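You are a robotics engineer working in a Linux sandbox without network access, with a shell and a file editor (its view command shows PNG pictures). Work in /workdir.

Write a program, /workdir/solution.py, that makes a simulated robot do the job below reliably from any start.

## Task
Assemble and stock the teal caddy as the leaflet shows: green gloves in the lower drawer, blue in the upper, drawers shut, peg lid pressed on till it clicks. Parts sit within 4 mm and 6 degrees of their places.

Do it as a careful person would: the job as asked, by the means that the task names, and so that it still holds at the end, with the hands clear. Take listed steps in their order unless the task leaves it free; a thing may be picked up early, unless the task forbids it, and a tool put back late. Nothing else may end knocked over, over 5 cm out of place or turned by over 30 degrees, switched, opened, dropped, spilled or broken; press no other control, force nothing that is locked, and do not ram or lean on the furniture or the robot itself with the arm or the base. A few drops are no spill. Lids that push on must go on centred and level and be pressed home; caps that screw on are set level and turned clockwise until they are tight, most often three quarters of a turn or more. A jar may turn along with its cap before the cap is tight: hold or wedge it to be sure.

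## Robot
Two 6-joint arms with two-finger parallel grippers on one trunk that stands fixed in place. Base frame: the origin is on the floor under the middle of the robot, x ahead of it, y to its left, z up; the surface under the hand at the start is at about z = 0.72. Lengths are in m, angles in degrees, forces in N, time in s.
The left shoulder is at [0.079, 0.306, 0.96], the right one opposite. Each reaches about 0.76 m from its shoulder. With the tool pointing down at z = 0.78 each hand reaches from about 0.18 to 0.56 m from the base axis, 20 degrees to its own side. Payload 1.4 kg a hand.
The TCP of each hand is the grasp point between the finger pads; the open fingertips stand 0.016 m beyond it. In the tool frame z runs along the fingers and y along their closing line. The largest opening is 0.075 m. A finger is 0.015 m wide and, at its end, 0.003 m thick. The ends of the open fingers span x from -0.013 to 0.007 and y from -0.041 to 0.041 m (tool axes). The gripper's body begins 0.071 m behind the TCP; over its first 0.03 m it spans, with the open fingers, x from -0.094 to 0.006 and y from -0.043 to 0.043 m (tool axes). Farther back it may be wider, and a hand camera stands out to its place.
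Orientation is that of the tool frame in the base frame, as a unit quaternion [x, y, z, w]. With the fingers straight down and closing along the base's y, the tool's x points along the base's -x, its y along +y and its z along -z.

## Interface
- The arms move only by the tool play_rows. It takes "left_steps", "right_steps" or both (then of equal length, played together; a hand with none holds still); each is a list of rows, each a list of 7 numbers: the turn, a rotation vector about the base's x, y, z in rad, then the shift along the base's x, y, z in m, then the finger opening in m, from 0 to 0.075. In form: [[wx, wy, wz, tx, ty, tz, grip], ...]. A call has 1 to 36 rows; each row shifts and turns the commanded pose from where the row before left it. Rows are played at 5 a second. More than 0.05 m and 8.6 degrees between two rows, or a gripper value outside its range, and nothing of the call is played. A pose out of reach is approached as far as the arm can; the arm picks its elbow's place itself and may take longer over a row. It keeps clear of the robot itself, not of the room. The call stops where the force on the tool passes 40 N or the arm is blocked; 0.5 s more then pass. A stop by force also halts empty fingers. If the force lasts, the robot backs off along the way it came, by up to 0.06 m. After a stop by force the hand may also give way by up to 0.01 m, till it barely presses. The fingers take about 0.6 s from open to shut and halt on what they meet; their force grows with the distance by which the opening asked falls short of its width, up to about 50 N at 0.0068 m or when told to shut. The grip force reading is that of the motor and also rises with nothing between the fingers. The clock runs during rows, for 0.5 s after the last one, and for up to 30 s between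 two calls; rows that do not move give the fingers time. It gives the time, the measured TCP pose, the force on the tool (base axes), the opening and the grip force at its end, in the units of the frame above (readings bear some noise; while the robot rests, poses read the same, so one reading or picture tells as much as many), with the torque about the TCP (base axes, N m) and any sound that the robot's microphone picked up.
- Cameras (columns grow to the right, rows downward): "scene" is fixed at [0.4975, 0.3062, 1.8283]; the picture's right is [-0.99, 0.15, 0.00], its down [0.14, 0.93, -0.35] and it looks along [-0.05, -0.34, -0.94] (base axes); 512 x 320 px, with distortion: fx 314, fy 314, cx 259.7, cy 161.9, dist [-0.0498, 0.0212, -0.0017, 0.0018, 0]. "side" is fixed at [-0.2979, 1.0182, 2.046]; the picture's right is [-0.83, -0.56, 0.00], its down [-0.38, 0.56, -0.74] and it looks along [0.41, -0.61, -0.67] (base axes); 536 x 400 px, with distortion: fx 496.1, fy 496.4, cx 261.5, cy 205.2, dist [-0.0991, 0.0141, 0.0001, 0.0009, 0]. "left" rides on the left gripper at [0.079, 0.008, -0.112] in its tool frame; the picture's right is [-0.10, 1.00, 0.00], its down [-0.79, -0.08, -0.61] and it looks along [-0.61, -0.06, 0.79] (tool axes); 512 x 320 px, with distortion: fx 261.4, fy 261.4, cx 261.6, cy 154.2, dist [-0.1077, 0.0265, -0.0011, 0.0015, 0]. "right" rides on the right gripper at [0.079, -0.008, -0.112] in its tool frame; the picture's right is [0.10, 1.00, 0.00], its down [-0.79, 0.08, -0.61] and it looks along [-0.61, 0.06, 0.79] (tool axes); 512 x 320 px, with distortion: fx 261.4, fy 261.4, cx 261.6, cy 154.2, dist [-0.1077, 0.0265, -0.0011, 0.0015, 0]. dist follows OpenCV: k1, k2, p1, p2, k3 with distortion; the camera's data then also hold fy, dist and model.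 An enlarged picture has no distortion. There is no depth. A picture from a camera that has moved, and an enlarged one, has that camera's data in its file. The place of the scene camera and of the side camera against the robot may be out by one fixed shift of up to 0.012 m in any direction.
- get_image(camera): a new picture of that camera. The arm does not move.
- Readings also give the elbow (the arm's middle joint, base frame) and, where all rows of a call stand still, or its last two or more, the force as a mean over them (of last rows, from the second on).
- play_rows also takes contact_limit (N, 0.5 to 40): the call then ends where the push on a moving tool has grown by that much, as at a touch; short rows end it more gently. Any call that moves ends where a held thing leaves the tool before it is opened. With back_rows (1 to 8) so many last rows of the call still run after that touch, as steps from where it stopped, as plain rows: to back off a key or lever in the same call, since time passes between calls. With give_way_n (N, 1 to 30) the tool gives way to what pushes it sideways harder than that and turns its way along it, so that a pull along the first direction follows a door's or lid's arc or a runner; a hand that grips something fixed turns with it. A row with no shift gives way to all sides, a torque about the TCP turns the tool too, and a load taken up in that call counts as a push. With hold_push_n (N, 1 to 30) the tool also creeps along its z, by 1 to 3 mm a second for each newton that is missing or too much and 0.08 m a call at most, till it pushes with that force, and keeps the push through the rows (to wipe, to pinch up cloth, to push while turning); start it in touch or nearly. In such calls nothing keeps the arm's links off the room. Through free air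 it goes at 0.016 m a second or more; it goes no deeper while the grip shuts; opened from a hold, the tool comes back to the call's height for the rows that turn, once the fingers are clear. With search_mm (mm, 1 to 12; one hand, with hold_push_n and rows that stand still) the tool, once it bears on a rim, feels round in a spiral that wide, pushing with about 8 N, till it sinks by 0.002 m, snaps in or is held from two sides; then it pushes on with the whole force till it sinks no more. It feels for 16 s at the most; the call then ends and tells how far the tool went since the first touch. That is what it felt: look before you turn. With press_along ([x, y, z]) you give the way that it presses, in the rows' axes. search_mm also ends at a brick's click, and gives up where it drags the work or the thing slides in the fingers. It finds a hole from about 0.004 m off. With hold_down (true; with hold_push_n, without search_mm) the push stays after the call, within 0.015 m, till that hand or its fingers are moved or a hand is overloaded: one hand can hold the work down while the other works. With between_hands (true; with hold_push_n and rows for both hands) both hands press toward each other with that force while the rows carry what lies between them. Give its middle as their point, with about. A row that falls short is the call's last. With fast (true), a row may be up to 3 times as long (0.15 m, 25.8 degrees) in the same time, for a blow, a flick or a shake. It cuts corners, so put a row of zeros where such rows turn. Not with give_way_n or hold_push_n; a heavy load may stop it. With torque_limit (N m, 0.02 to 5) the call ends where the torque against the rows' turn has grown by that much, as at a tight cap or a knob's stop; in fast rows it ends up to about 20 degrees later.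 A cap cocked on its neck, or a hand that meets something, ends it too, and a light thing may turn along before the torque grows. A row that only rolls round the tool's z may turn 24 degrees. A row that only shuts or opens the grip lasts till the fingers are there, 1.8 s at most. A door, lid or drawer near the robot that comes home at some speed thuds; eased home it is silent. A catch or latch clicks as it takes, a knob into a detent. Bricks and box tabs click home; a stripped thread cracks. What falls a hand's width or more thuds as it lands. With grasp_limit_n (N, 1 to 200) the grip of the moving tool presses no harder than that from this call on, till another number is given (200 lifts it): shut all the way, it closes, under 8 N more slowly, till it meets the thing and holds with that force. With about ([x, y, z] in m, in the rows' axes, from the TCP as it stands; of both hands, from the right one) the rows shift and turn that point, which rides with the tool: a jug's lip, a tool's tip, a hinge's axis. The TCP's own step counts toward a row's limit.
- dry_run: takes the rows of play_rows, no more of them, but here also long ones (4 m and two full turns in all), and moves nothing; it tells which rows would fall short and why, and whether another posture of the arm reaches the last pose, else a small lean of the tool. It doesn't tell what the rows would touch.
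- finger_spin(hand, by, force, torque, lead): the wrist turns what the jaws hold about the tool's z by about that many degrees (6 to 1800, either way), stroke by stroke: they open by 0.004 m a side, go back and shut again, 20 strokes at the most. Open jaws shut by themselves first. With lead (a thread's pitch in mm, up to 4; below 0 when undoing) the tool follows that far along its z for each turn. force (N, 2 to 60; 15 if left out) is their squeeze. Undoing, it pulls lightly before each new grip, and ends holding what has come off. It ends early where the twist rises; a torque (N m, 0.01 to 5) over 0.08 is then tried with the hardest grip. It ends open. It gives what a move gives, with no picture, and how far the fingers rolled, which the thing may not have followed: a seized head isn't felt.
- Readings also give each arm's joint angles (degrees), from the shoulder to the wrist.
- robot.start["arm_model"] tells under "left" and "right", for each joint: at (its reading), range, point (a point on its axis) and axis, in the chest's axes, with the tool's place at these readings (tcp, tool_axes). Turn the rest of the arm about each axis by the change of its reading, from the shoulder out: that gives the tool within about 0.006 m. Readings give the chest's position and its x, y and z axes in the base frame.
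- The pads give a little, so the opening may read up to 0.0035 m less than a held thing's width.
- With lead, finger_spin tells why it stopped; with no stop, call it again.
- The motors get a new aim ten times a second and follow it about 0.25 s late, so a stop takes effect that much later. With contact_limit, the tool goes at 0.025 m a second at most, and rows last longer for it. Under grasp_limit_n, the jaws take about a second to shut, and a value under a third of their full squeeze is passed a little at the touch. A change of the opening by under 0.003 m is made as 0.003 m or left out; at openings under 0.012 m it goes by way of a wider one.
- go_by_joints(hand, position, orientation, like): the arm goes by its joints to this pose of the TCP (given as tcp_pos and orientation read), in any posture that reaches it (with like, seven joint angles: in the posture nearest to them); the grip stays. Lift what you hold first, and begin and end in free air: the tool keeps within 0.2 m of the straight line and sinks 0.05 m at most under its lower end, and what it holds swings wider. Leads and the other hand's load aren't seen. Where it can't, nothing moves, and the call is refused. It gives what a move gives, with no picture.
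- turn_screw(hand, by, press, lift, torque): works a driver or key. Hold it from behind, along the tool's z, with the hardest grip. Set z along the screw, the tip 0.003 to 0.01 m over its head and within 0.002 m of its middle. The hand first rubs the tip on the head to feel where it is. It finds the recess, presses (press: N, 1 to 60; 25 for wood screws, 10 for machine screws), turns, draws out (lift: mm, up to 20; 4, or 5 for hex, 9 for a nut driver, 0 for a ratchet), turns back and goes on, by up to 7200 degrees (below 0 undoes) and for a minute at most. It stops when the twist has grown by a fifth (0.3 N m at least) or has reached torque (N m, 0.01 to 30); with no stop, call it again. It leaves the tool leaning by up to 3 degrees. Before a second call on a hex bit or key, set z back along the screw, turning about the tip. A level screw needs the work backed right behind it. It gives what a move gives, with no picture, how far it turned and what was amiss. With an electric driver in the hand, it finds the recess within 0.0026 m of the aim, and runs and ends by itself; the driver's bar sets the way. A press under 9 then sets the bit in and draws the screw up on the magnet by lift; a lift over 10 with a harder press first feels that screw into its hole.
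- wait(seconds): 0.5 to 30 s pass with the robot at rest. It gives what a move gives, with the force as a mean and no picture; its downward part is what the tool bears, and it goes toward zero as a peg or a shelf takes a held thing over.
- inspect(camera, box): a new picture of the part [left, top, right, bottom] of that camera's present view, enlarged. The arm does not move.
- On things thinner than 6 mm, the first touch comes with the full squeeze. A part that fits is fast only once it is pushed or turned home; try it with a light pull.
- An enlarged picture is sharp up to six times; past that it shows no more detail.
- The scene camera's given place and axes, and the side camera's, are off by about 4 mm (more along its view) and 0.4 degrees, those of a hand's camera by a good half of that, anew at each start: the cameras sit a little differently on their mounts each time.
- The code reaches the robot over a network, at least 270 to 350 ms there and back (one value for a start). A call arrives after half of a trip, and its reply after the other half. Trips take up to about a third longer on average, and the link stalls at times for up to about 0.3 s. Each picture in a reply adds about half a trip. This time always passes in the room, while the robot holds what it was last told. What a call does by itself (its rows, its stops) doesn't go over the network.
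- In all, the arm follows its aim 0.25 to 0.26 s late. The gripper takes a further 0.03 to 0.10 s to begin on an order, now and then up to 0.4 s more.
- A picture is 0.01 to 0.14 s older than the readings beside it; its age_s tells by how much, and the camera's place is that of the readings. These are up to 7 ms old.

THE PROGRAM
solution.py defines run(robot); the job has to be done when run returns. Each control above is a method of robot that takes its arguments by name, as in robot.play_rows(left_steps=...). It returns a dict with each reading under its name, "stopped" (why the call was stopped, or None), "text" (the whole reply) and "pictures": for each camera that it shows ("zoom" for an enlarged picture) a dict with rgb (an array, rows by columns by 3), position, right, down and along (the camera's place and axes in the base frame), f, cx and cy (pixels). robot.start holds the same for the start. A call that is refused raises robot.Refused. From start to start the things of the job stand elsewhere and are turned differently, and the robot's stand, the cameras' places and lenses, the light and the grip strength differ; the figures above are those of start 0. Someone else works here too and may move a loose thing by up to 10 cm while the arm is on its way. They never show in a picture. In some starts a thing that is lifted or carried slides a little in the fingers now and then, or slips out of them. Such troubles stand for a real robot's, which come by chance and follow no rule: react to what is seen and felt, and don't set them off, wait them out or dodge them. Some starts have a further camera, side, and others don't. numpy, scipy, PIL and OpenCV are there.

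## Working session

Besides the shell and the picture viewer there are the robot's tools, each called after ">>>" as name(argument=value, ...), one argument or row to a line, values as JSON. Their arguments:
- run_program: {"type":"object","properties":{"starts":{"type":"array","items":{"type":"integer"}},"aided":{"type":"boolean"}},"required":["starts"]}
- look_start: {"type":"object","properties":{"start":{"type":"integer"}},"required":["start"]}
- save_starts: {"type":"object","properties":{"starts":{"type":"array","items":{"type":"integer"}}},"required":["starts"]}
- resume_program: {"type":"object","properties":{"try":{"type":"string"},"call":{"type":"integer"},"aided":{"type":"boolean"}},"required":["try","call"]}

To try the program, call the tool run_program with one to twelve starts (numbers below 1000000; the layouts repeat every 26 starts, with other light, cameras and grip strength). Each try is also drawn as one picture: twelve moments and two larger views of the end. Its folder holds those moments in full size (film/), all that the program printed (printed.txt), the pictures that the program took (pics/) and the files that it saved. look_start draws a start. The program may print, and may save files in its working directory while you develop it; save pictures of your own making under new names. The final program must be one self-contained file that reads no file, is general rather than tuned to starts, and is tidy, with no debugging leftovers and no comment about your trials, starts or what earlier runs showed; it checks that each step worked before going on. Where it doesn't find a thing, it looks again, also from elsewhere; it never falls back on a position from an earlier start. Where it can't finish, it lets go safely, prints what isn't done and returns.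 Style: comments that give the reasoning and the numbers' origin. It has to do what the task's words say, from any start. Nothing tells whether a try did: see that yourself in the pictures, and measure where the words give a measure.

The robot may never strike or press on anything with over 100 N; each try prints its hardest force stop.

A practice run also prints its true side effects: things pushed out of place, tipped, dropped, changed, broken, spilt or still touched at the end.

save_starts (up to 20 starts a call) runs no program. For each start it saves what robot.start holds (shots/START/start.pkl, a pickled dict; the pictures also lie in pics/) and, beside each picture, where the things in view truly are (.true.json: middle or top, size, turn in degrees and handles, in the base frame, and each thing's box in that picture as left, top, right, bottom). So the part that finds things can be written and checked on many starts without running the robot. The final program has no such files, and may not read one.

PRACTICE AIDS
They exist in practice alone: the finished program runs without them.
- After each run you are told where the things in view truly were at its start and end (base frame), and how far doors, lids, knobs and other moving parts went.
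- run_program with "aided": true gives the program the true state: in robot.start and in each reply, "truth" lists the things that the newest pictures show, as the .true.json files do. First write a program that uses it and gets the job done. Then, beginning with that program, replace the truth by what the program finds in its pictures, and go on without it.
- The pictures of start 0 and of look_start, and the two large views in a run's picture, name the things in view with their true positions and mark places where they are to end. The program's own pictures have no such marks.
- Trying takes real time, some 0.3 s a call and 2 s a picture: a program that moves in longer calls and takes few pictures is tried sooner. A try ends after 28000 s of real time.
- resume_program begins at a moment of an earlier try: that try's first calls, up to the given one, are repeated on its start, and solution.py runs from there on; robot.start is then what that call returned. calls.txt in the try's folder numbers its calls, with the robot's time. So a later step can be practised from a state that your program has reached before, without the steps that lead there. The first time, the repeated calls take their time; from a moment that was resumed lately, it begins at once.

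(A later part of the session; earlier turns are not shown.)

```bash
cd /workdir && cat src/belief.py src/plan.py
```

```text
# ---------------------------------------------------------------- what is believed about places

def spreads(mm, degrees):
    """Standard deviations of a twist, from those along and about the three axes."""
    return np.r_[np.broadcast_to(mm, 3) / 1000.0, np.radians(np.broadcast_to(degrees, 3))]


class Node:
    """A frame that hangs on a parent frame, or on the base. Its error is a twist in its own axes."""

    def __init__(self, local, parent=None, solids=(), blur=0.0005):
        self.local, self.parent, self.solids, self.blur = local, parent, list(solids), blur
        self.slot = None

    def world(self):
        return self.local if self.parent is None else self.parent.world() @ self.local

    def corners(self):
        return np.vstack([s.corners for s in self.solids])

    def state(self):
        return self.local, self.parent

    def restore(self, state):
        self.local, self.parent = state

    def nudge(self, change):
        self.local = nudged(self.local, change)

    def slopes(self):
        return adjoint(self.world())


class Belief:
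    """The nodes with the joint covariance of their errors: an iterated Kalman filter whose measurements are edges."""

    def __init__(self):
        self.nodes, self.P = [], np.zeros((0, 0))

    def add(self, node, spread):
        node.slot = slice(len(self.P), len(self.P) + len(spread))
        self.nodes.append(node)
        self.P = np.pad(self.P, (0, len(spread)))
        self.loosen(node, spread)
        return node

    def loosen(self, node, spread, frame=None):
        """Adds doubt about a node, along its own axes or those of a frame given in them."""
        root = np.diag(spread) if frame is None else adjoint(frame) * spread
        self.P[node.slot, node.slot] += root @ root.T

    def put(self, node, local, parent, spread, frame=None):
        """Sets a node's place anew, whatever was believed of it before."""
        node.local, node.parent = local, parent
        self.P[node.slot], self.P[:, node.slot] = 0, 0
        self.loosen(node, spread, frame)

    def slopes(self, node):
        """The twist of the node about the base's origin for each error in the belief."""
        A = np.zeros((6, len(self.P)))
        while node is not None:
            A[:, node.slot] = node.slopes()
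            node = node.parent
        return A

    def rehang(self, node, parent):
        """Gives a node another parent and leaves it where it is."""
        T = node.world()
        F = np.eye(len(self.P))
        F[node.slot] = adjoint(inv(T)) @ (self.slopes(node) - self.slopes(parent))
        node.local, node.parent = (T if parent is None else inv(parent.world()) @ T), parent
        self.P = F @ self.P @ F.T

    def nudge(self, change):
        for node in self.nodes:
            if np.abs(change[node.slot]).max() > 1e-6:
                node.nudge(change[node.slot])

    def save(self):
        return [node.state() for node in self.nodes], self.P.copy()

    def restore(self, saved):
        for node, state in zip(self.nodes, saved[0]):
            node.restore(state)
        self.P = saved[1].copy()

    def outlines(self, pictures, things, scene):
        return [o for o in (Outline(p, t, scene) for p in pictures for t in things if p.shows(t)) if len(o.points) >= 4]

    def relative(self, outline):
        return self.slopes(outline.thing) - self.slopes(outline.picture.node)

    def doubts(self, outlines):
        """The belief's six main errors for these outlines, one spread each, and how many pixels each moves them."""
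        root = np.linalg.cholesky(self.P)
        J = np.vstack([o.slopes() @ self.relative(o) for o in outlines]) @ root
        squares, ways = np.linalg.eigh(J.T @ J)
        # An edge shows only the part of a shift that runs across it: half of it, in the mean of squares.
        return ways.T[:-7:-1] @ root.T, np.sqrt(2 * np.abs(squares[:-7:-1]) / len(J)) + 1e-3

    def guesses(self, outlines, ways, sizes):
        """Draws many mixes of these errors, and gives a few different ones with which the outlines lie best on edges."""
        rng = np.random.default_rng(0)
        twists = {o: ways @ self.relative(o).T for o in outlines}
        probes = [(o, i) for o in outlines for i in np.flatnonzero(o.clear)]
        probes = [probes[k] for k in rng.permutation(len(probes))[:160]]
        mixes = 1.4 * rng.normal(size=(8000, len(sizes)))
        for slack in 3, 2, 1:
            score = -0.4 * (mixes ** 2).sum(1)
            for k, (o, i) in enumerate(probes):
                X = apply(o.thing.world(), o.points[i])
                uv = o.picture.project(X + mixes @ (twists[o][:, :3] + np.cross(twists[o][:, 3:], X)))
                score += o.picture.edge_marks(uv, o.step[i], o.normal[i], slack)
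                if k in (39, 79, len(probes) - 1):
                    kept = np.argsort(-score)[:len(score) // 3]
                    mixes, score = mixes[kept], score[kept]
            peaks = []
            while len(mixes) and len(peaks) < 4 * slack:
                peaks.append(mixes[0])
                mixes = mixes[np.linalg.norm((mixes - mixes[0]) * sizes, axis=1) > 5]
            mixes = np.repeat(peaks, 200, 0) + rng.normal(size=(200 * len(peaks), len(sizes))) * np.minimum(slack / sizes, 0.7)
        return np.array(peaks) @ ways

    def fit(self, pictures, things, scene, reaches, start=None):
        """Moves the nodes till the things' edges lie on those in the pictures; tells each thing's hits."""
        prior = np.linalg.inv(self.P)
        total = np.zeros(len(prior)) if start is None else start.copy()
        self.nudge(total)
        for reach in reaches:
            outlines = self.outlines(pictures, things, scene)
            links = [self.relative(o) for o in outlines]
            for o in outlines:
                o.measure(reach)
            for spread in reach * np.array([0.8, 0.55, 0.4, 0.35]):
                H, b = prior.copy(), -prior @ total
                for o, A in zip(outlines, links):
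                    gap, weight = o.match(spread)
                    J = o.slopes()
                    weighed = J.T * weight / (max(1.2, spread) ** 2 + o.shared)
                    H += A.T @ (weighed @ J) @ A
                    b += A.T @ (weighed @ gap)
                change = np.linalg.solve(H, b)
                self.nudge(change)
                total += change
        self.P = np.linalg.inv(H)
        self.P = (self.P + self.P.T) / 2
        return {t: np.concatenate([[]] + [o.hits() for o in outlines if o.thing is t]) for t in things}

    def register(self, pictures, things, scene):
        """Fits things as widely as the doubt about them calls for. A poor fit leaves the belief as it was."""
        outlines = self.outlines(pictures, things, scene)
        if not outlines:
            return {}
        things = list(dict.fromkeys(o.thing for o in outlines))
        ways, sizes = self.doubts(outlines)
        saved = self.save()
        best = self.fit(pictures, things, scene, [r for r in (10, 5) if r < 4 * np.linalg.norm(sizes)] + [3]), self.save()
        # From more than a few pixels off a fit may settle on the wrong edges.
        if sizes[0] > 3 and support(*best[0].values()) < 0.75:
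            self.restore(saved)
            for start in self.guesses(outlines, ways, sizes):
                hits = self.fit(pictures, things, scene, (6, 4, 3), start)
                if support(*hits.values()) > support(*best[0].values()) + 0.02:
                    best = hits, self.save()
                self.restore(saved)
        self.restore(best[1] if support(*best[0].values()) > SEEN else saved)
        return best[0]

    def reconsider(self, hits, doubts, pictures, things, scene):
        """Where things that show fit poorly, tries again with these further doubts, and keeps a clear gain."""
        before = np.concatenate([[]] + [hits.get(t, []) for t in things])
        if len(before) >= TELLING and support(before) < FAIR:
            saved = self.save()
            for doubt in doubts:
                self.loosen(*doubt)
            again = self.register(pictures, things, scene)
            note('  reconsider', getattr(things[0], 'kind', '') if len(things) == 1 else 'arms', support(before), support(*again.values()))  #dev
            if support(*again.values()) > max(support(before) + 0.12, SURE):
                hits.update(again)
            else:
                self.restore(saved)


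# Right fits find 0.6 to 0.9 of their edge points, wrong ones mostly under 0.4.
SEEN, FAIR, SURE = 0.45, 0.52, 0.58
# With fewer edge points than this in view, a thing counts as hidden.
TELLING = 20


def support(*hits):
    """The share of expected edge points that were found; a handful of points proves little."""
    return float(sum(np.sum(h) for h in hits) / (sum(len(h) for h in hits) + 4))


def candidates(picture, thing, scene, places, stances):
    """Tries a thing at all these places (4 mm apart) in all these stances; gives the likeliest poses, best first."""
    camera = inv(picture.node.world())
    places = places[picture.inside(picture.project(places), 0)]
    if not len(places):
        return []
    middle = places[np.linalg.norm(places - places.mean(0), axis=1).argmin()]
    slack = int(np.clip(round(0.001 * picture.f[0] / apply(camera, middle)[2]), 1, 3))
    found = []
    for stance in stances:
        model = Node(pose(None, middle) @ stance, None, thing.solids)
        o = Outline(picture, model, scene, 4.0)
        probes = np.random.default_rng(0).permutation(np.flatnonzero(o.clear))[:60]
        if len(probes) < 8:
            continue
        left, score = apply(camera, places), np.zeros(len(places))
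        for k, i in enumerate(probes):
            uv = picture.lens(left + camera[:3, :3] @ apply(stance, o.points[i]))
            score += picture.edge_marks(uv, o.step[i], o.normal[i], slack)
            if k in (7, 19):
                best = np.argsort(-score)[:max(len(score) // 6, 50)]
                left, score = left[best], score[best]
        found += [(score[i] / len(probes), pose(None, apply(inv(camera), left[i])) @ stance)
                  for i in np.argsort(-score)[:12]]
    chosen = []
    for score, T in sorted(found, key=lambda pair: -pair[0]):
        if score > 0.3 and all(apart(T, other)[0] > 25 or apart(T, other)[1] > 25 for other in chosen):
            chosen.append(T)
            if len(chosen) == 5:
                break
    return chosen


class Sighting:
    """A drawing of a thing near pose T, slid over an enlarged picture to where it fits best.

    From afar the white parts' edges run together; whole drawings still tell lid, drawer and divider apart.
    """

    def __init__(self, picture, thing, T, scene):
        self.picture, self.thing = picture, thing
        eye, corners = picture.node.world()[:3, 3], apply(T, thing.corners())
        uv = picture.project(corners)
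        low, size = uv.min(0).astype(int) - 8, np.ptp(uv, axis=0).astype(int) + 16
        rays = picture.rays(low + np.dstack(np.meshgrid(*map(np.arange, size))).reshape(-1, 2))
        depth, colour, normal, which = cast(eye, rays, [Node(T, None, thing.solids)] + [t for t in scene if t is not thing])
        # Floors next to a wall lie in its soft shadow.
        colour[eye[2] + depth * rays[:, 2] < TRAY_Z + 0.009] *= 0.66
        self.mask = cv2.dilate((which == 0).astype(np.uint8).reshape(size[::-1]), np.ones((7, 7)))
        self.drawing = detail(cv2.GaussianBlur(shade(colour, normal).reshape(*size[::-1], 3), (0, 0), 1.1)) * self.mask[..., None]
        middle = low + (size - 1) / 2
        fits = cv2.matchTemplate(self.window(middle, 12), self.drawing, cv2.TM_CCORR)
        self.middle = middle + cv2.minMaxLoc(fits)[3] - 12
        a, b = (ray * (corners[:, 2].max() - eye[2]) / ray[2] for ray in picture.rays(np.array([middle, self.middle])))
        self.pose = pose(None, b - a) @ T
        self.weigh()

    def window(self, middle, margin):
        size = tuple(n + 2 * margin for n in self.mask.shape[::-1])
        cut = lambda image: cv2.getRectSubPix(np.ascontiguousarray(image), size, tuple(middle))
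        return np.dstack([cut(self.picture.detail[..., k]) for k in range(3)])

    def weigh(self):
        """How much of the picture's detail the drawing explains, and how alike the two are (1 at the most)."""
        a, b = self.drawing.ravel(), (self.window(self.middle, 0) * self.mask[..., None]).ravel()
        self.strength, self.likeness = a @ b / math.sqrt(a @ a + 1e-6), 2 * (a @ b) / (a @ a + b @ b + 1e-6)
        return self.strength

    def claim(self):
        """What belongs to a known thing is no evidence for another."""
        corner = self.middle - (np.array(self.mask.shape[::-1]) - 1) / 2
        free = 1 - cv2.warpAffine(self.mask, np.c_[np.eye(2), corner], tuple(self.picture.size.tolist()))
        self.picture.detail *= free[..., None]
        self.picture.unclaimed *= free


# ---------------------------------------------------------------- room for the hand, and choice of grasp

class Relief:
    """The height of everything on the tray in 1 mm cells, also grown by several gaps.

    A pose that clears it can be reached and left straight from above.
    """

    GAPS = (0, 2, 4, 7, 14)

    def __init__(self, things, tray):
        self.origin, self.shape = tray.world()[:2, 3] - (0.45, 0.65), (900, 1300)
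        self.height = np.full(self.shape, TRAY_Z, np.float32)
        for T, solids in [(tray.world(), SHAPES['beyond'])] + [(t.world(), t.solids) for t in things]:
            for s in solids:
                self.add(T, s)
        self.grown = {}

    def add(self, T, solid):
        V = apply(T, solid.corners)
        cells = np.clip(np.round((V[:, :2] - self.origin) * 1000), 0, np.array(self.shape) - 1).astype(np.int32)
        low = cells.min(0)
        mask = np.zeros(cells.max(0) - low + 1, np.uint8)
        cv2.fillConvexPoly(mask, cv2.convexHull(np.ascontiguousarray((cells - low)[:, ::-1])), 1)
        ij = np.argwhere(mask) + low
        N = solid.normals @ T[:3, :3].T
        offsets, up = solid.offsets + N @ T[:3, 3], N[:, 2] > 0.3
        z = ((offsets[up] - (ij / 1000 + self.origin) @ N[up, :2].T) / N[up, 2]).min(1, initial=V[:, 2].max())
        self.height[tuple(ij.T)] = np.maximum(self.height[tuple(ij.T)], z)

    def rise(self, poses, points, gap):
        """How far each pose of these points has to rise to keep this gap (mm); below 0 where it has more."""
        if gap not in self.grown:
            disc = cv2.getStructuringElement(cv2.MORPH_ELLIPSE, (2 * gap + 1,) * 2)
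            self.grown[gap] = cv2.dilate(self.height, disc) + np.float32(gap / 1000)
        poses, points, rises = np.array(poses, np.float32), points.astype(np.float32), [np.zeros(0)]
        for first in range(0, len(poses), 100):
            T = poses[first:first + 100]
            X = T[:, :3, :3] @ points.T + T[:, :3, 3:]
            i, j = (np.clip(((X[:, k] - np.float32(self.origin[k])) * 1000 + 0.5).astype(np.int32), 0, self.shape[k] - 1)
                    for k in (0, 1))
            rises.append((self.grown[gap][i, j] - X[:, 2]).max(1))
        return np.concatenate(rises)

    def room(self, poses, points):
        """A mark for the gap that each pose keeps: below 0 where it collides, 1 from 7 mm on."""
        marks, left = np.full(len(poses), -1.0), np.arange(len(poses))
        for gap, mark in zip(self.GAPS, (0.1, 0.55, 0.9, 1.0)):
            left = left[self.rise(poses[left], points, gap) < 0]
            marks[left] = mark
        return marks


def pinches(width, azimuths, tilts, places, cost=lambda *place: 0.0):
    """Grasps of an upright part: the tool's pose in the part's frame, the width (m) and a cost.

    The places are the TCP's (forward, up) in mm. A steep tool sees more, so lean costs a little.
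    """
    return [(turn(z=azimuth) @ shift(x, 0, z) @ aim(0, tilt), width / 1000, tilt / 400 + cost(x, z))
            for x, z in places for azimuth in azimuths for tilt in tilts]


ALL_ROUND, EITHER_END, TILTS = range(0, 360, 10), (0, 180), range(10, 61, 5)
GRASPS = dict(
    long=pinches(4, [0], TILTS, [(x, 55) for x in range(-55, 1, 5)], lambda x, z: abs(x) / 500),
    short=pinches(4, [0], TILTS, [(x, 42) for x in range(-25, 6, 10)], lambda x, z: abs(x + 5) / 300),
    drawer=pinches(9.4, [0], TILTS, itertools.product((-90, -92, -94, -96), (26, 29, 32)), lambda x, z: (z - x) / 100),
    green=pinches(55, EITHER_END, TILTS, itertools.product((-45, -35, -25), (18, 22)), lambda x, z: (z - x) / 500),
    lid=pinches(22, ALL_ROUND, TILTS, [(0, 33)]),
    tape=pinches(49, ALL_ROUND, TILTS, [(0, 19)]),
    red=pinches(56, EITHER_END, TILTS, [(-3, 68), (-3, 74)], lambda x, z: z / 200),
    pink=pinches(22, ALL_ROUND, TILTS, [(0, 106)]),
    brown=pinches(19, ALL_ROUND, TILTS, [(0, 74)]),
    yellow=pinches(39, ALL_ROUND, TILTS, [(0, 74)]),
    purple=pinches(34, ALL_ROUND, TILTS, [(0, 68)]),
    caddy=[(shift(0, 26.5, 0) @ G, width, cost) for G, width, cost in
           pinches(3, [0], TILTS, [(x, 96) for x in range(-60, 1, 15)], lambda x, z: abs(x) / 300)])
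GRASPS['blue'] = GRASPS['green']


def approach_opening(width):
    """9 mm to spare on either side, as far as the hand opens."""
    return min(width + 0.018, Arm.OPEN)


def worth(*marks):
    """The worst mark decides; the others break ties."""
    return np.min(marks, 0) + 0.1 * np.sum(marks, 0)


class Choice:
    """The grasps by which one arm can pick a part up where it is now, or the one by which it holds it."""

    def __init__(self, arm, part, relief):
        self.arm = arm
        if part is arm.held:
            self.grasps, self.widths, self.costs, self.eases, self.rooms = inv(part.local)[None], [arm.width], [0], [1], [1]
            return
        G, widths, costs = (np.array(column) for column in zip(*GRASPS[part.kind]))
        picks = part.world() @ G
        marks = np.minimum(arm.ease(picks), arm.ease(shift(0, 0, 60) @ picks))
        rooms = np.full(len(G), -1.0)
        for width in set(widths):
            i = np.flatnonzero((marks > 0) & (widths == width))
            rooms[i] = relief.room(picks[i], arm.skin(approach_opening(width)))
        good = rooms > 0
        self.grasps, self.widths, self.costs = G[good], widths[good], costs[good] - costs.min()
        self.eases, self.rooms = marks[good], rooms[good]

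    def placings(self, ways):
        """For each way (poses that the part goes through) and each grasp: the tool's poses, and the ease of the worst."""
        tools = np.array(ways)[:, None] @ self.grasps[None, :, None]
        return tools, self.arm.ease(tools).reshape(tools.shape[:3]).min(2)

    def best(self, ways, costs, relief):
        """The best pair of way and grasp, as (worth, way's index, grasp, width)."""
        best = (-9.0, None, None, None)
        if not len(self.grasps):
            return best
        tools, eases = self.placings(ways)
        costs = np.add.outer(costs, self.costs)
        hoped = worth(*np.broadcast_arrays(eases, self.eases, self.rooms, 1.0)) - costs
        for k in np.argsort(-hoped, None)[:3000]:
            i, j = np.unravel_index(k, hoped.shape)
            if hoped[i, j] <= best[0]:
                break
            room = relief.room(tools[i, j], self.arm.skin(self.widths[j] + 0.005)).min()
            value = worth(eases[i, j], self.eases[j], self.rooms[j], room) - costs[i, j]
            if min(room, eases[i, j]) > 0 and value > best[0]:
                best = (value, i, self.grasps[j], self.widths[j])
        return best
```

```bash
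cd /workdir && cat src/vision.py src/shapes.py
```

```text
# ---------------------------------------------------------------- pictures and the edges in them

def camera_pose(data):
    R = Rotation.from_matrix(np.array([data['right'], data['down'], data['along']], float).T).as_matrix()
    return pose(R, data['position'])


def tones(rgb):
    """Log brightness and two log colour ratios: light and colour cast only shift these."""
    L = np.log(np.maximum(rgb, 0) + 12.0)
    return np.stack([L.mean(-1), L[..., 0] - L[..., 1], L[..., 2] - L[..., 1]], -1)


def detail(rgb):
    """Tones less their mean over a few pixels: rims, edges and patches of colour stay, soft shadows go."""
    tone = tones(rgb).astype(np.float32)
    return tone - np.dstack([cv2.GaussianBlur(tone[..., k], (0, 0), px) for k, px in enumerate((3, 8, 8))])


def shade(colour, normal):
    """Light comes from above: an upright face shows about 0.6 as bright as a level one."""
    return colour * (0.6 + 0.4 * normal[..., 2:])


def is_clear(step):
    """Whether a step in tone is large enough for its sign to hold in any light."""
    return np.abs(step).max(-1, initial=0) > 0.25


def likeness(change, step):
    """How well a measured change of tone fits an expected step, from 0 to 1."""
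    hue = (step[..., 1:] ** 2).sum(-1)
    by_hue = (change[..., 1:] * step[..., 1:]).sum(-1) / np.maximum(0.35 * hue, 1e-6)
    by_light = np.where(is_clear(step), change[..., 0] * np.sign(step[..., 0]) / 0.12,
                        np.minimum(np.abs(change[..., 0]) / 0.2, 0.5))
    colourless = np.clip(1.5 - np.hypot(change[..., 1], change[..., 2]) / 0.3, 0.1, 1)
    return np.clip(np.where(hue > 0.09, by_hue, colourless * np.minimum(by_light, 1)), 0, 1)


class Picture:
    """One picture with its lens; the camera's place is a node of the belief, so that it can be fitted."""

    def __init__(self, data, node):
        self.node = node
        self.raw = data  #dev
        self.rgb = cv2.GaussianBlur(np.asarray(data['rgb'], np.float32), (0, 0), 0.8)
        self.size = np.array(self.rgb.shape[1::-1])
        self.f = np.array([data['f'], data.get('fy', data['f'])])
        self.centre = np.array([data['cx'], data['cy']])
        self.dist = np.array(data.get('dist', np.zeros(5)), float)
        self.changes, self.maps = {}, {}
        self.unclaimed = np.ones(self.rgb.shape[:2], np.float32)

    def lens(self, X):
        """Pixels of points in the camera's frame."""
        flat = X[..., :2] / np.maximum(X[..., 2:], 1e-3)
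        if not self.dist.any():
            return flat * self.f + self.centre
        x, y = flat.T
        k1, k2, p1, p2, k3 = self.dist
        r2 = np.minimum(x * x + y * y, 2.5)
        s = 1 + r2 * (k1 + r2 * (k2 + r2 * k3))
        bent = [x * s + 2 * p1 * x * y + p2 * (r2 + 2 * x * x), y * s + p1 * (r2 + 2 * y * y) + 2 * p2 * x * y]
        return np.array(bent).T * self.f + self.centre

    def project(self, X):
        return self.lens(apply(inv(self.node.world()), X))

    def rays(self, uv):
        """Unit rays through pixels of a picture without distortion."""
        rays = np.c_[(uv - self.centre) / self.f, np.ones(len(uv))] @ self.node.world()[:3, :3].T
        return rays / np.linalg.norm(rays, axis=1)[:, None]

    def inside(self, uv, margin):
        return ((uv > margin) & (uv < self.size - 1 - margin)).all(-1)

    def shows(self, thing):
        """False where a thing surely lies outside the picture."""
        X = apply(inv(self.node.world()) @ thing.world(), thing.corners())
        uv = self.lens(X)
        return X[:, 2].max() > 0 and (uv.max(0) > 0).all() and (uv.min(0) < self.size).all()

    def box_round(self, X):
        """The part of the picture that holds these points, for an enlargement of five times at the most."""
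        uv = np.clip(self.project(X), 0, self.size)
        half = self.size / 2 * np.clip((np.ptp(uv, axis=0) / self.size).max(), 0.2, 1)
        middle = np.clip((uv.min(0) + uv.max(0)) / 2, half, self.size - half)
        return np.r_[middle - half, middle + half].astype(int).tolist()

    def at(self, uv):
        return cv2.remap(self.rgb, np.asarray(uv, np.float32), None, cv2.INTER_LINEAR, borderMode=cv2.BORDER_REPLICATE)

    def edge_marks(self, uv, step, normal, slack):
        """How well an edge with about this step and direction fits near these pixels, within slack times two."""
        way = int(round(math.atan2(normal[1], normal[0]) * 8 / math.pi)) % 16
        kind = np.r_[0, np.round(step[1:] * 3) / 3] if np.hypot(*step[1:]) > 0.3 else np.r_[np.sign(step[0]), 0, 0]
        if way >= 8:
            way, kind = way - 8, -kind
        if way not in self.changes:
            grid = np.dstack(np.meshgrid(*(np.arange(0, n, 2) for n in self.size)))
            across = 1.5 * np.array([math.cos(way * math.pi / 8), math.sin(way * math.pi / 8)])
            self.changes[way] = tones(self.at(grid + across)) - tones(self.at(grid - across))
        key = (way, slack, *kind)
        if key not in self.maps:
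            fits = (255 * likeness(0.6 * self.changes[way], kind.astype(np.float32))).astype(np.uint8)
            wide = cv2.dilate(fits, cv2.getStructuringElement(cv2.MORPH_ELLIPSE, (2 * slack + 1,) * 2))
            self.maps[key] = cv2.blur(wide, (3, 3))
        u, v = np.clip(uv + 1, 0, self.size - 1).astype(int).T
        return self.maps[key][v // 2, u // 2] * self.unclaimed[v, u] / 255


def cast(eye, rays, things):
    """What unit rays from the eye meet first: its distance, colour and normal, and the thing's index."""
    with np.errstate(divide='ignore', invalid='ignore'):
        depth = np.where(rays[:, 2] < 0, (TRAY_Z - 0.006 - eye[2]) / rays[:, 2], np.inf)
        colour = np.tile(np.array(TABLE, float), (len(rays), 1))
        normal = np.tile([0.0, 0.0, 1.0], (len(rays), 1))
        which = np.full(len(rays), -1)
        for k, thing in enumerate(things):
            T = thing.world()
            origin, D = apply(inv(T), eye), rays @ T[:3, :3]
            balls = np.array([s.ball for s in thing.solids])
            middles = balls[:, :3] - origin
            passing = np.maximum(middles @ D.T, 0) ** 2 > ((middles ** 2).sum(1) - balls[:, 3] ** 2)[:, None]
            for j in np.flatnonzero(passing.any(1)):
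                s, near = thing.solids[j], np.flatnonzero(passing[j])
                slope = s.normals @ D[near].T
                t = (s.offsets - s.normals @ origin)[:, None] / slope
                enter = np.where(slope < 0, t, -np.inf)
                t0, t1 = enter.max(0), np.where(slope >= 0, t, np.inf).min(0)
                hit = (t0 < t1) & (t0 > 0) & (t0 < depth[near])
                i = near[hit]
                depth[i], colour[i], which[i] = t0[hit], s.colour, k
                normal[i] = s.normals[enter[:, hit].argmax(0)] @ T[:3, :3].T
    return depth, colour, normal, which


class Outline:
    """Points on those edges of a thing that a picture should show, with the step in tone across each."""

    def __init__(self, picture, thing, scene, spacing=6.0):
        self.picture, self.thing = picture, thing
        camera, T = picture.node.world(), thing.world()
        eye = camera[:3, 3]
        ends = []
        for s in thing.solids:
            facing = (s.normals @ apply(inv(T), eye) > s.offsets)[s.edge_faces]
            ends.append(s.edges[((facing[:, 0] != facing[:, 1]) | (facing.all(1) & s.crease)) & s.sharp])
        ends = np.concatenate(ends)
        span = np.linalg.norm(picture.project(apply(T, ends[:, 0])) - picture.project(apply(T, ends[:, 1])), axis=1)
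        # Edges shorter than the spacing get a point by turns.
        count = np.clip(np.floor(span / spacing + np.arange(len(span)) * 0.618 % 1), 0, 300).astype(int)
        edge = np.repeat(np.arange(len(ends)), count)
        share = (np.arange(len(edge)) - np.repeat(np.cumsum(count) - count, count) + 0.5) / count[edge]
        along = ends[edge, 1] - ends[edge, 0]
        P = ends[edge, 0] + share[:, None] * along
        X = apply(T, P)
        uv = picture.project(X)
        keep = picture.inside(uv, 4) & ((X - eye) @ camera[:3, 2] > 0.02)
        P, X, uv, along, edge = P[keep], X[keep], uv[keep], along[keep] @ T[:3, :3].T, edge[keep]
        unit = lambda v: v / np.maximum(np.linalg.norm(v, axis=1), 1e-12)[:, None]
        tangent = unit(picture.project(X + 1e-4 * unit(along)) - uv)
        rays, distance = unit(X - eye), np.linalg.norm(X - eye, axis=1)
        side = unit(np.cross(rays, along)) / picture.f[0]
        rays = np.array([rays + px * side for px in (0, -1.3, 1.3, -0.4, 0.4)])
        met = cast(eye, rays.reshape(-1, 3), [thing] + [t for t in scene if t is not thing])
        depth, colour, normal, which = (a.reshape((5, len(P)) + a.shape[1:]) for a in met)
        # Two rays to each side, since a thin rim blends with its wall.
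        shaded = shade(colour, normal)
        step = tones((shaded[2] + shaded[4]) / 2) - tones((shaded[1] + shaded[3]) / 2)
        folded = (normal[1] * normal[2]).sum(1) < 0.9
        depth = np.minimum(depth, 9)
        jumps = np.abs(depth[1] - depth[2]) > 0.008
        # Inside corners lie in soft shadow, so a step in brightness alone can't be counted on there.
        hollow = ~jumps & (((depth[1, :, None] * rays[1] - depth[2, :, None] * rays[2]) * normal[2]).sum(1) > 1e-5)
        # Nor can it where something pale stands before the room, whose brightness isn't known.
        exposed = (which[1:3] == -1).any(0) & (colour[1:3].max((0, 2), initial=0) > 150)
        step[hollow | exposed, 0] = np.clip(step[hollow | exposed, 0], -0.2, 0.2)
        self.kinds = np.c_[hollow, exposed, is_clear(tones(colour[2]) - tones(colour[1])), jumps]  #dev
        unhidden = (depth[0] > distance - 0.0005) & (np.minimum(depth[1], depth[2]) > distance - 0.03)
        keep = unhidden & (folded | jumps | (np.abs(step).max(1, initial=0) > 0.1)) & (which[1:3] == 0).any(0)
        self.points, self.uv, self.step, self.tangent = P[keep], uv[keep], step[keep], tangent[keep]
        self.normal = self.tangent @ np.array([[0.0, 1.0], [-1.0, 0.0]])
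        self.clear = is_clear(self.step)
        self.kinds = self.kinds[keep]  #dev
        # All points of an edge share its error in the model, so together they count as one measurement of it.
        self.shared = np.bincount(edge[keep])[edge[keep]] * (thing.blur * picture.f[0] / distance[keep]) ** 2

    def measure(self, reach):
        """Looks this many pixels to both sides of each point for steps like the expected one."""
        offsets = np.arange(-reach - 2, reach + 3.0)
        line = self.uv[:, None] + offsets[:, None] * self.normal[:, None]
        profile = sum(self.picture.at(line + k * self.tangent[:, None]) for k in (-2, -1, 0, 1, 2)) / 5
        slope = np.linalg.norm(profile[:, 2:] - profile[:, :-2], axis=2)
        before, here, after = slope[:, :-2], slope[:, 1:-1], slope[:, 2:]
        peak = (here >= before) & (here > after) & self.picture.inside(line[:, 2:-2], 1)
        tone = tones(profile)
        self.found = offsets[2:-2] + peak * 0.5 * (before - after) / np.minimum(before - 2 * here + after, -1e-6)
        self.quality = peak * likeness(tone[:, 4:] - tone[:, :-4], self.step[:, None]) * here / (here + 6.0)

    def match(self, spread):
        """Each point's distance (px) to its likeliest step, and the weight that this deserves."""
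        moved = ((self.picture.project(apply(self.thing.world(), self.points)) - self.uv) * self.normal).sum(1)
        gap = self.found - moved[:, None]
        weight = self.quality / (1 + (gap / spread) ** 2) ** 2
        best = np.arange(len(gap)), weight.argmax(1)
        return gap[best], weight[best]

    def slopes(self):
        """How far each point moves across its edge (px) with a twist of the thing about the base's origin."""
        camera = self.picture.node.world()
        X = apply(self.thing.world(), self.points)
        C = apply(inv(camera), X)
        n = self.normal * self.picture.f
        g = (np.c_[n, -(n * C[:, :2]).sum(1) / C[:, 2]] / C[:, 2:]) @ camera[:3, :3].T
        return np.c_[g, np.cross(X, g)]

    def hits(self):
        """For each clear edge point, how surely it lies on a fitting step."""
        return np.minimum(self.match(2.0)[1][self.clear] / 0.4, 1)


# ---------------------------------------------------------------- shapes

# The parts tray's floor: the table top at 0.72 and 4 mm of tray.
TRAY_Z = 0.724
# Colours as they show from above in neutral light, in which the tray is GREY.
GREY, TABLE, WHITE, TEAL = (112, 114, 118), (62, 62, 66), (205, 205, 205), (42, 135, 135)
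BLACK, DARK = (48, 48, 48), (70, 72, 75)
# A drawer's floor gets less light than its rim.
SHELTERED = (135, 135, 135)


class Solid:
    """A convex piece of a thing: the hull of points given in mm. One that isn't sharp hides things but has no edges to fit."""

    def __init__(self, points, colour, sharp=True):
        hull = ConvexHull(np.asarray(points, float) / 1000)
        self.corners, self.triangles = hull.points[hull.vertices], hull.points[hull.simplices]
        self.colour, self.sharp = np.asarray(colour, float), sharp
        middle = self.corners.mean(0)
        self.ball = np.r_[middle, np.linalg.norm(self.corners - middle, axis=1).max()]
        planes, face = np.unique(hull.equations.round(7) + 0.0, axis=0, return_inverse=True)
        self.normals, self.offsets, face = planes[:, :3], -planes[:, 3], face.ravel()
        i, k = np.nonzero(face[:, None] < face[hull.neighbors])
        self.edges = np.stack([self.triangles[i, k - 1], self.triangles[i, k - 2]], 1)
        self.edge_faces = np.c_[face[i], face[hull.neighbors[i, k]]]
        a, b = self.normals[self.edge_faces.T]
        # Facets of a round wall meet at 30 degrees or less: those edges show only as outline.
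        self.crease = (a * b).sum(1) < 0.8


def box(x, y, z, colour, sharp=True):
    return Solid(list(itertools.product(x, y, z)), colour, sharp)


def rounded(x, y, z, radius):
    """Points on a box whose edges are rounded."""
    a, b = np.radians(np.meshgrid((0, 30, 60, 90), (0, 30, 60, 90))).reshape(2, -1)
    corner = radius * (1 - np.c_[np.cos(a) * np.cos(b), np.sin(a) * np.cos(b), np.sin(b)])
    return np.vstack([np.array(at) + corner * inward for at, inward in
                      zip(itertools.product(x, y, z), itertools.product((1, -1), repeat=3))])


def lathe(*steps):
    """A round thing from (height, radius, colour of the stretch above)."""
    a = np.arange(24) * math.pi / 12
    # 1.005: a 24-sided ring is on average that much narrower than the circle through its corners.
    ring = lambda z, r: np.c_[1.005 * r * np.cos(a), 1.005 * r * np.sin(a), np.full(24, z)]
    return [Solid(np.vstack([ring(*low[:2]), ring(*high[:2])]), low[2]) for low, high in zip(steps, steps[1:]) if high[0] > low[0]]


def rim(x, y, z, thick, colour):
    inner = (y[0] + thick, y[1] - thick)
    return [box(x, (y[0], inner[0]), z, colour), box(x, (inner[1], y[1]), z, colour),
            box((x[0], x[0] + thick), inner, z, colour), box((x[1] - thick, x[1]), inner, z, colour)]


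def caddy_shape():
    """The caddy about the middle of its foot: its front is toward -x, the drawer tower toward +y."""
    side = [(-75, 3), (75, 3), (75, 61.6), (10.5, 61.6), (-75, 39.3)]
    solids = [Solid([(x, y, z) for x, z in side for y in (-130, -127)], TEAL)]
    blocks = [((-75, 75), (-130, 130), (0, 3)),
              ((-75, 75), (127, 130), (3, 104.5)), ((-75, 75), (25, 28), (3, 104.5)), ((72, 75), (28, 127), (3, 104.5)),
              ((72, 75), (-127, 25), (3, 61.6)), ((-75, -72), (-127, 25), (3, 39.3)),
              ((-75, 72), (28, 35.4), (49.5, 52.7)), ((-75, 72), (119.6, 127), (49.5, 52.7))]
    for a, b in (-5.3, -2.5), (2.5, 5.3):
        blocks += [((a, b), (-127, -123.4), (3, 48.6)), ((a, b), (21.4, 25), (3, 48.6))]
        for y in -25, -77:
            blocks += [((-29.8, -8.3), (y + a, y + b), (3, 11.5)), ((-72, -68.4), (y + a, y + b), (3, 31))]
        blocks += [((8.3, 29.8), (a - 51, b - 51), (3, 11.5)), ((68.4, 72), (a - 51, b - 51), (3, 37))]
    return solids + [box(*block, TEAL) for block in blocks]


def divider_shape(length, height):
    return [box((-length / 2, length / 2), (-2, 2), (0, height), WHITE)]


def holder_shape(length):
    return [box((-length / 2, length / 2), y, (0, 13.4), DARK) for y in ((-6.4, -2.5), (2.5, 6.4))]


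def trimmed(boxes, radius):
    """Boxes that together make up a larger one, with the edges of that one rounded."""
    spans = [1000 * np.array([s.corners.min(0), s.corners.max(0)]) for s in boxes]
    points = rounded(*zip(np.min(spans, (0, 1)), np.max(spans, (0, 1))), radius)
    return [Solid(np.clip(points, *span), s.colour) for s, span in zip(boxes, spans)]


def drawer_shape():
    """A drawer about the middle of its box's foot, the handle toward -x."""
    return (trimmed(rim((-72.8, 72.8), (-47.3, 47.3), (0, 44), 2.5, WHITE), 1.8) + [box((-70.3, 70.3), (-44.8, 44.8), (0, 3), SHELTERED)]
            + trimmed([box((-92.8, -71), (-5, 5), (12, 33.5), WHITE)], 1.5))


def lid_shape():
    x, y = (-75, 75), (-52.5, 52.5)
    return (trimmed([box(x, y, (5, 7.6), WHITE)] + rim(x, y, (7.6, 17.2), 2.8, WHITE), 2)
            + [box((-71.5, 71.5), (-49, 49), (0, 5), WHITE)] + lathe((7.6, 11, WHITE), (41.3, 11, WHITE), (45.3, 7, WHITE)))


def glove_shape(glove, band):
    stretches = ((-55, -23.5), glove), ((-23.5, 23.5), band), ((23.5, 55), glove)
    return trimmed([box(x, (-28.3, 28.3), (0, 21.4), colour) for x, colour in stretches], 7)


def tray_shape():
    x, y = (-190, 190), (-390, 390)
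    return [box(x, y, (-4, 0), GREY)] + rim(x, y, (0, 14), 3, GREY)


def tape_shape():
    """A ring of 24 wedges round a white core."""
    def wedges(inner, outer, colour):
        for a in np.arange(24) * math.pi / 12:
            ring = [(r * math.cos(b), r * math.sin(b)) for r, b in
                    ((inner, a), (outer, a), (outer, a + math.pi / 12), (inner, a + math.pi / 12))]
            yield Solid([(x, y, z) for x, y in ring for z in (0, 25)], colour)
    return [*wedges(14.5, 24.5, (205, 160, 110)), *wedges(12.7, 14.5, WHITE)]


PINK, BROWN, YELLOW, PURPLE = (200, 115, 155), (115, 60, 25), (215, 190, 35), (95, 50, 160)
PALE, CREAM = (200, 185, 195), (190, 185, 165)
SHAPES = dict(
    # What stands behind the tray, the leaflet among it, begins 25 mm from its rim and is kept clear of as a wall.
    beyond=[box((215, 300), (-600, 600), (0, 400), TABLE)],
    tray=tray_shape(), caddy=caddy_shape(), drawer=drawer_shape(), lid=lid_shape(), tape=tape_shape(),
    long=divider_shape(151, 58), short=divider_shape(69, 46),
    long_holder=holder_shape(79), short_holder=holder_shape(40),
    green=glove_shape((155, 205, 165), (35, 125, 55)), blue=glove_shape((135, 170, 215), (20, 55, 160)),
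    red=[box((-18, 18), (-28, 28), (0, 80), (190, 32, 30))],
    pink=lathe((0, 19, PINK), (12, 19, PALE), (69, 19, PINK), (78, 19, PINK), (93, 11, WHITE), (112, 11, WHITE)),
    brown=lathe((0, 14.3, BROWN), (9, 14.3, CREAM), (44, 14.3, BROWN), (51, 14.3, BROWN), (60, 9.6, BLACK), (78, 9.6, BLACK)),
    yellow=lathe((0, 19.1, YELLOW), (69, 19.1, YELLOW), (69, 19.5, YELLOW), (80, 19.5, YELLOW)),
    purple=lathe((0, 17.5, WHITE), (13, 17.5, PURPLE), (62, 17.5, WHITE), (75, 17.5, WHITE), (75, 15.6, PURPLE), (75.2, 15.6, PURPLE)))


def hand_shape(opening):
    """The fingers at this opening (m) and the gripper's body, in the tool's frame."""
    # Each ring: z, its span in x, and how far its inner and outer face lie outside the opening.
    rings = [(13.5, -5.6, 4.9, 0.1, 3.3), (-1, -18.7, 4.3, 0, 5.2), (-26, -40.9, 5.7, 1.5, 12.2),
             (-54, -85, 5.3, 5, 24.6), (-64.5, -85, 5.3, 5, 24.6)]
    solids = [box((-92, 6), (-48, 48), (-88, -67), BLACK, False)]
    for side in -1, 1:
        y = lambda outside: side * (500 * opening + outside)
        corners = [[(a, y(i), z), (b, y(i), z), (b, y(o), z), (a, y(o), z)] for z, a, b, i, o in rings]
        solids += [Solid(low + high, BLACK) for low, high in zip(corners, corners[1:])]
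    return solids


def wrist_shape(camera_y):
    """What lies behind the gripper's body: the motors, and the camera on its stalk."""
    return [box((-80, -8), (-36, 36), (-250, -88), BLACK), box((-8, 70), (-10, 10), (-140, -110), BLACK),
            box((64, 99), (camera_y - 14, camera_y + 14), (-135, -99), BLACK)]


def skin(solids, step):
    """Points about this far apart all over the solids."""
    points = []
    for a, b, c in np.vstack([s.triangles for s in solids]):
        n = int(np.linalg.norm([b - a, c - a, c - b], axis=1).max() / step) + 1
        i, j = np.tril_indices(n + 1)
        points.append(a + np.outer(i, b - a) / n + np.outer(j, c - b) / n)
    points = np.vstack(points)
    return points[np.unique(np.round(points / (0.6 * step)), axis=0, return_index=True)[1]]
```

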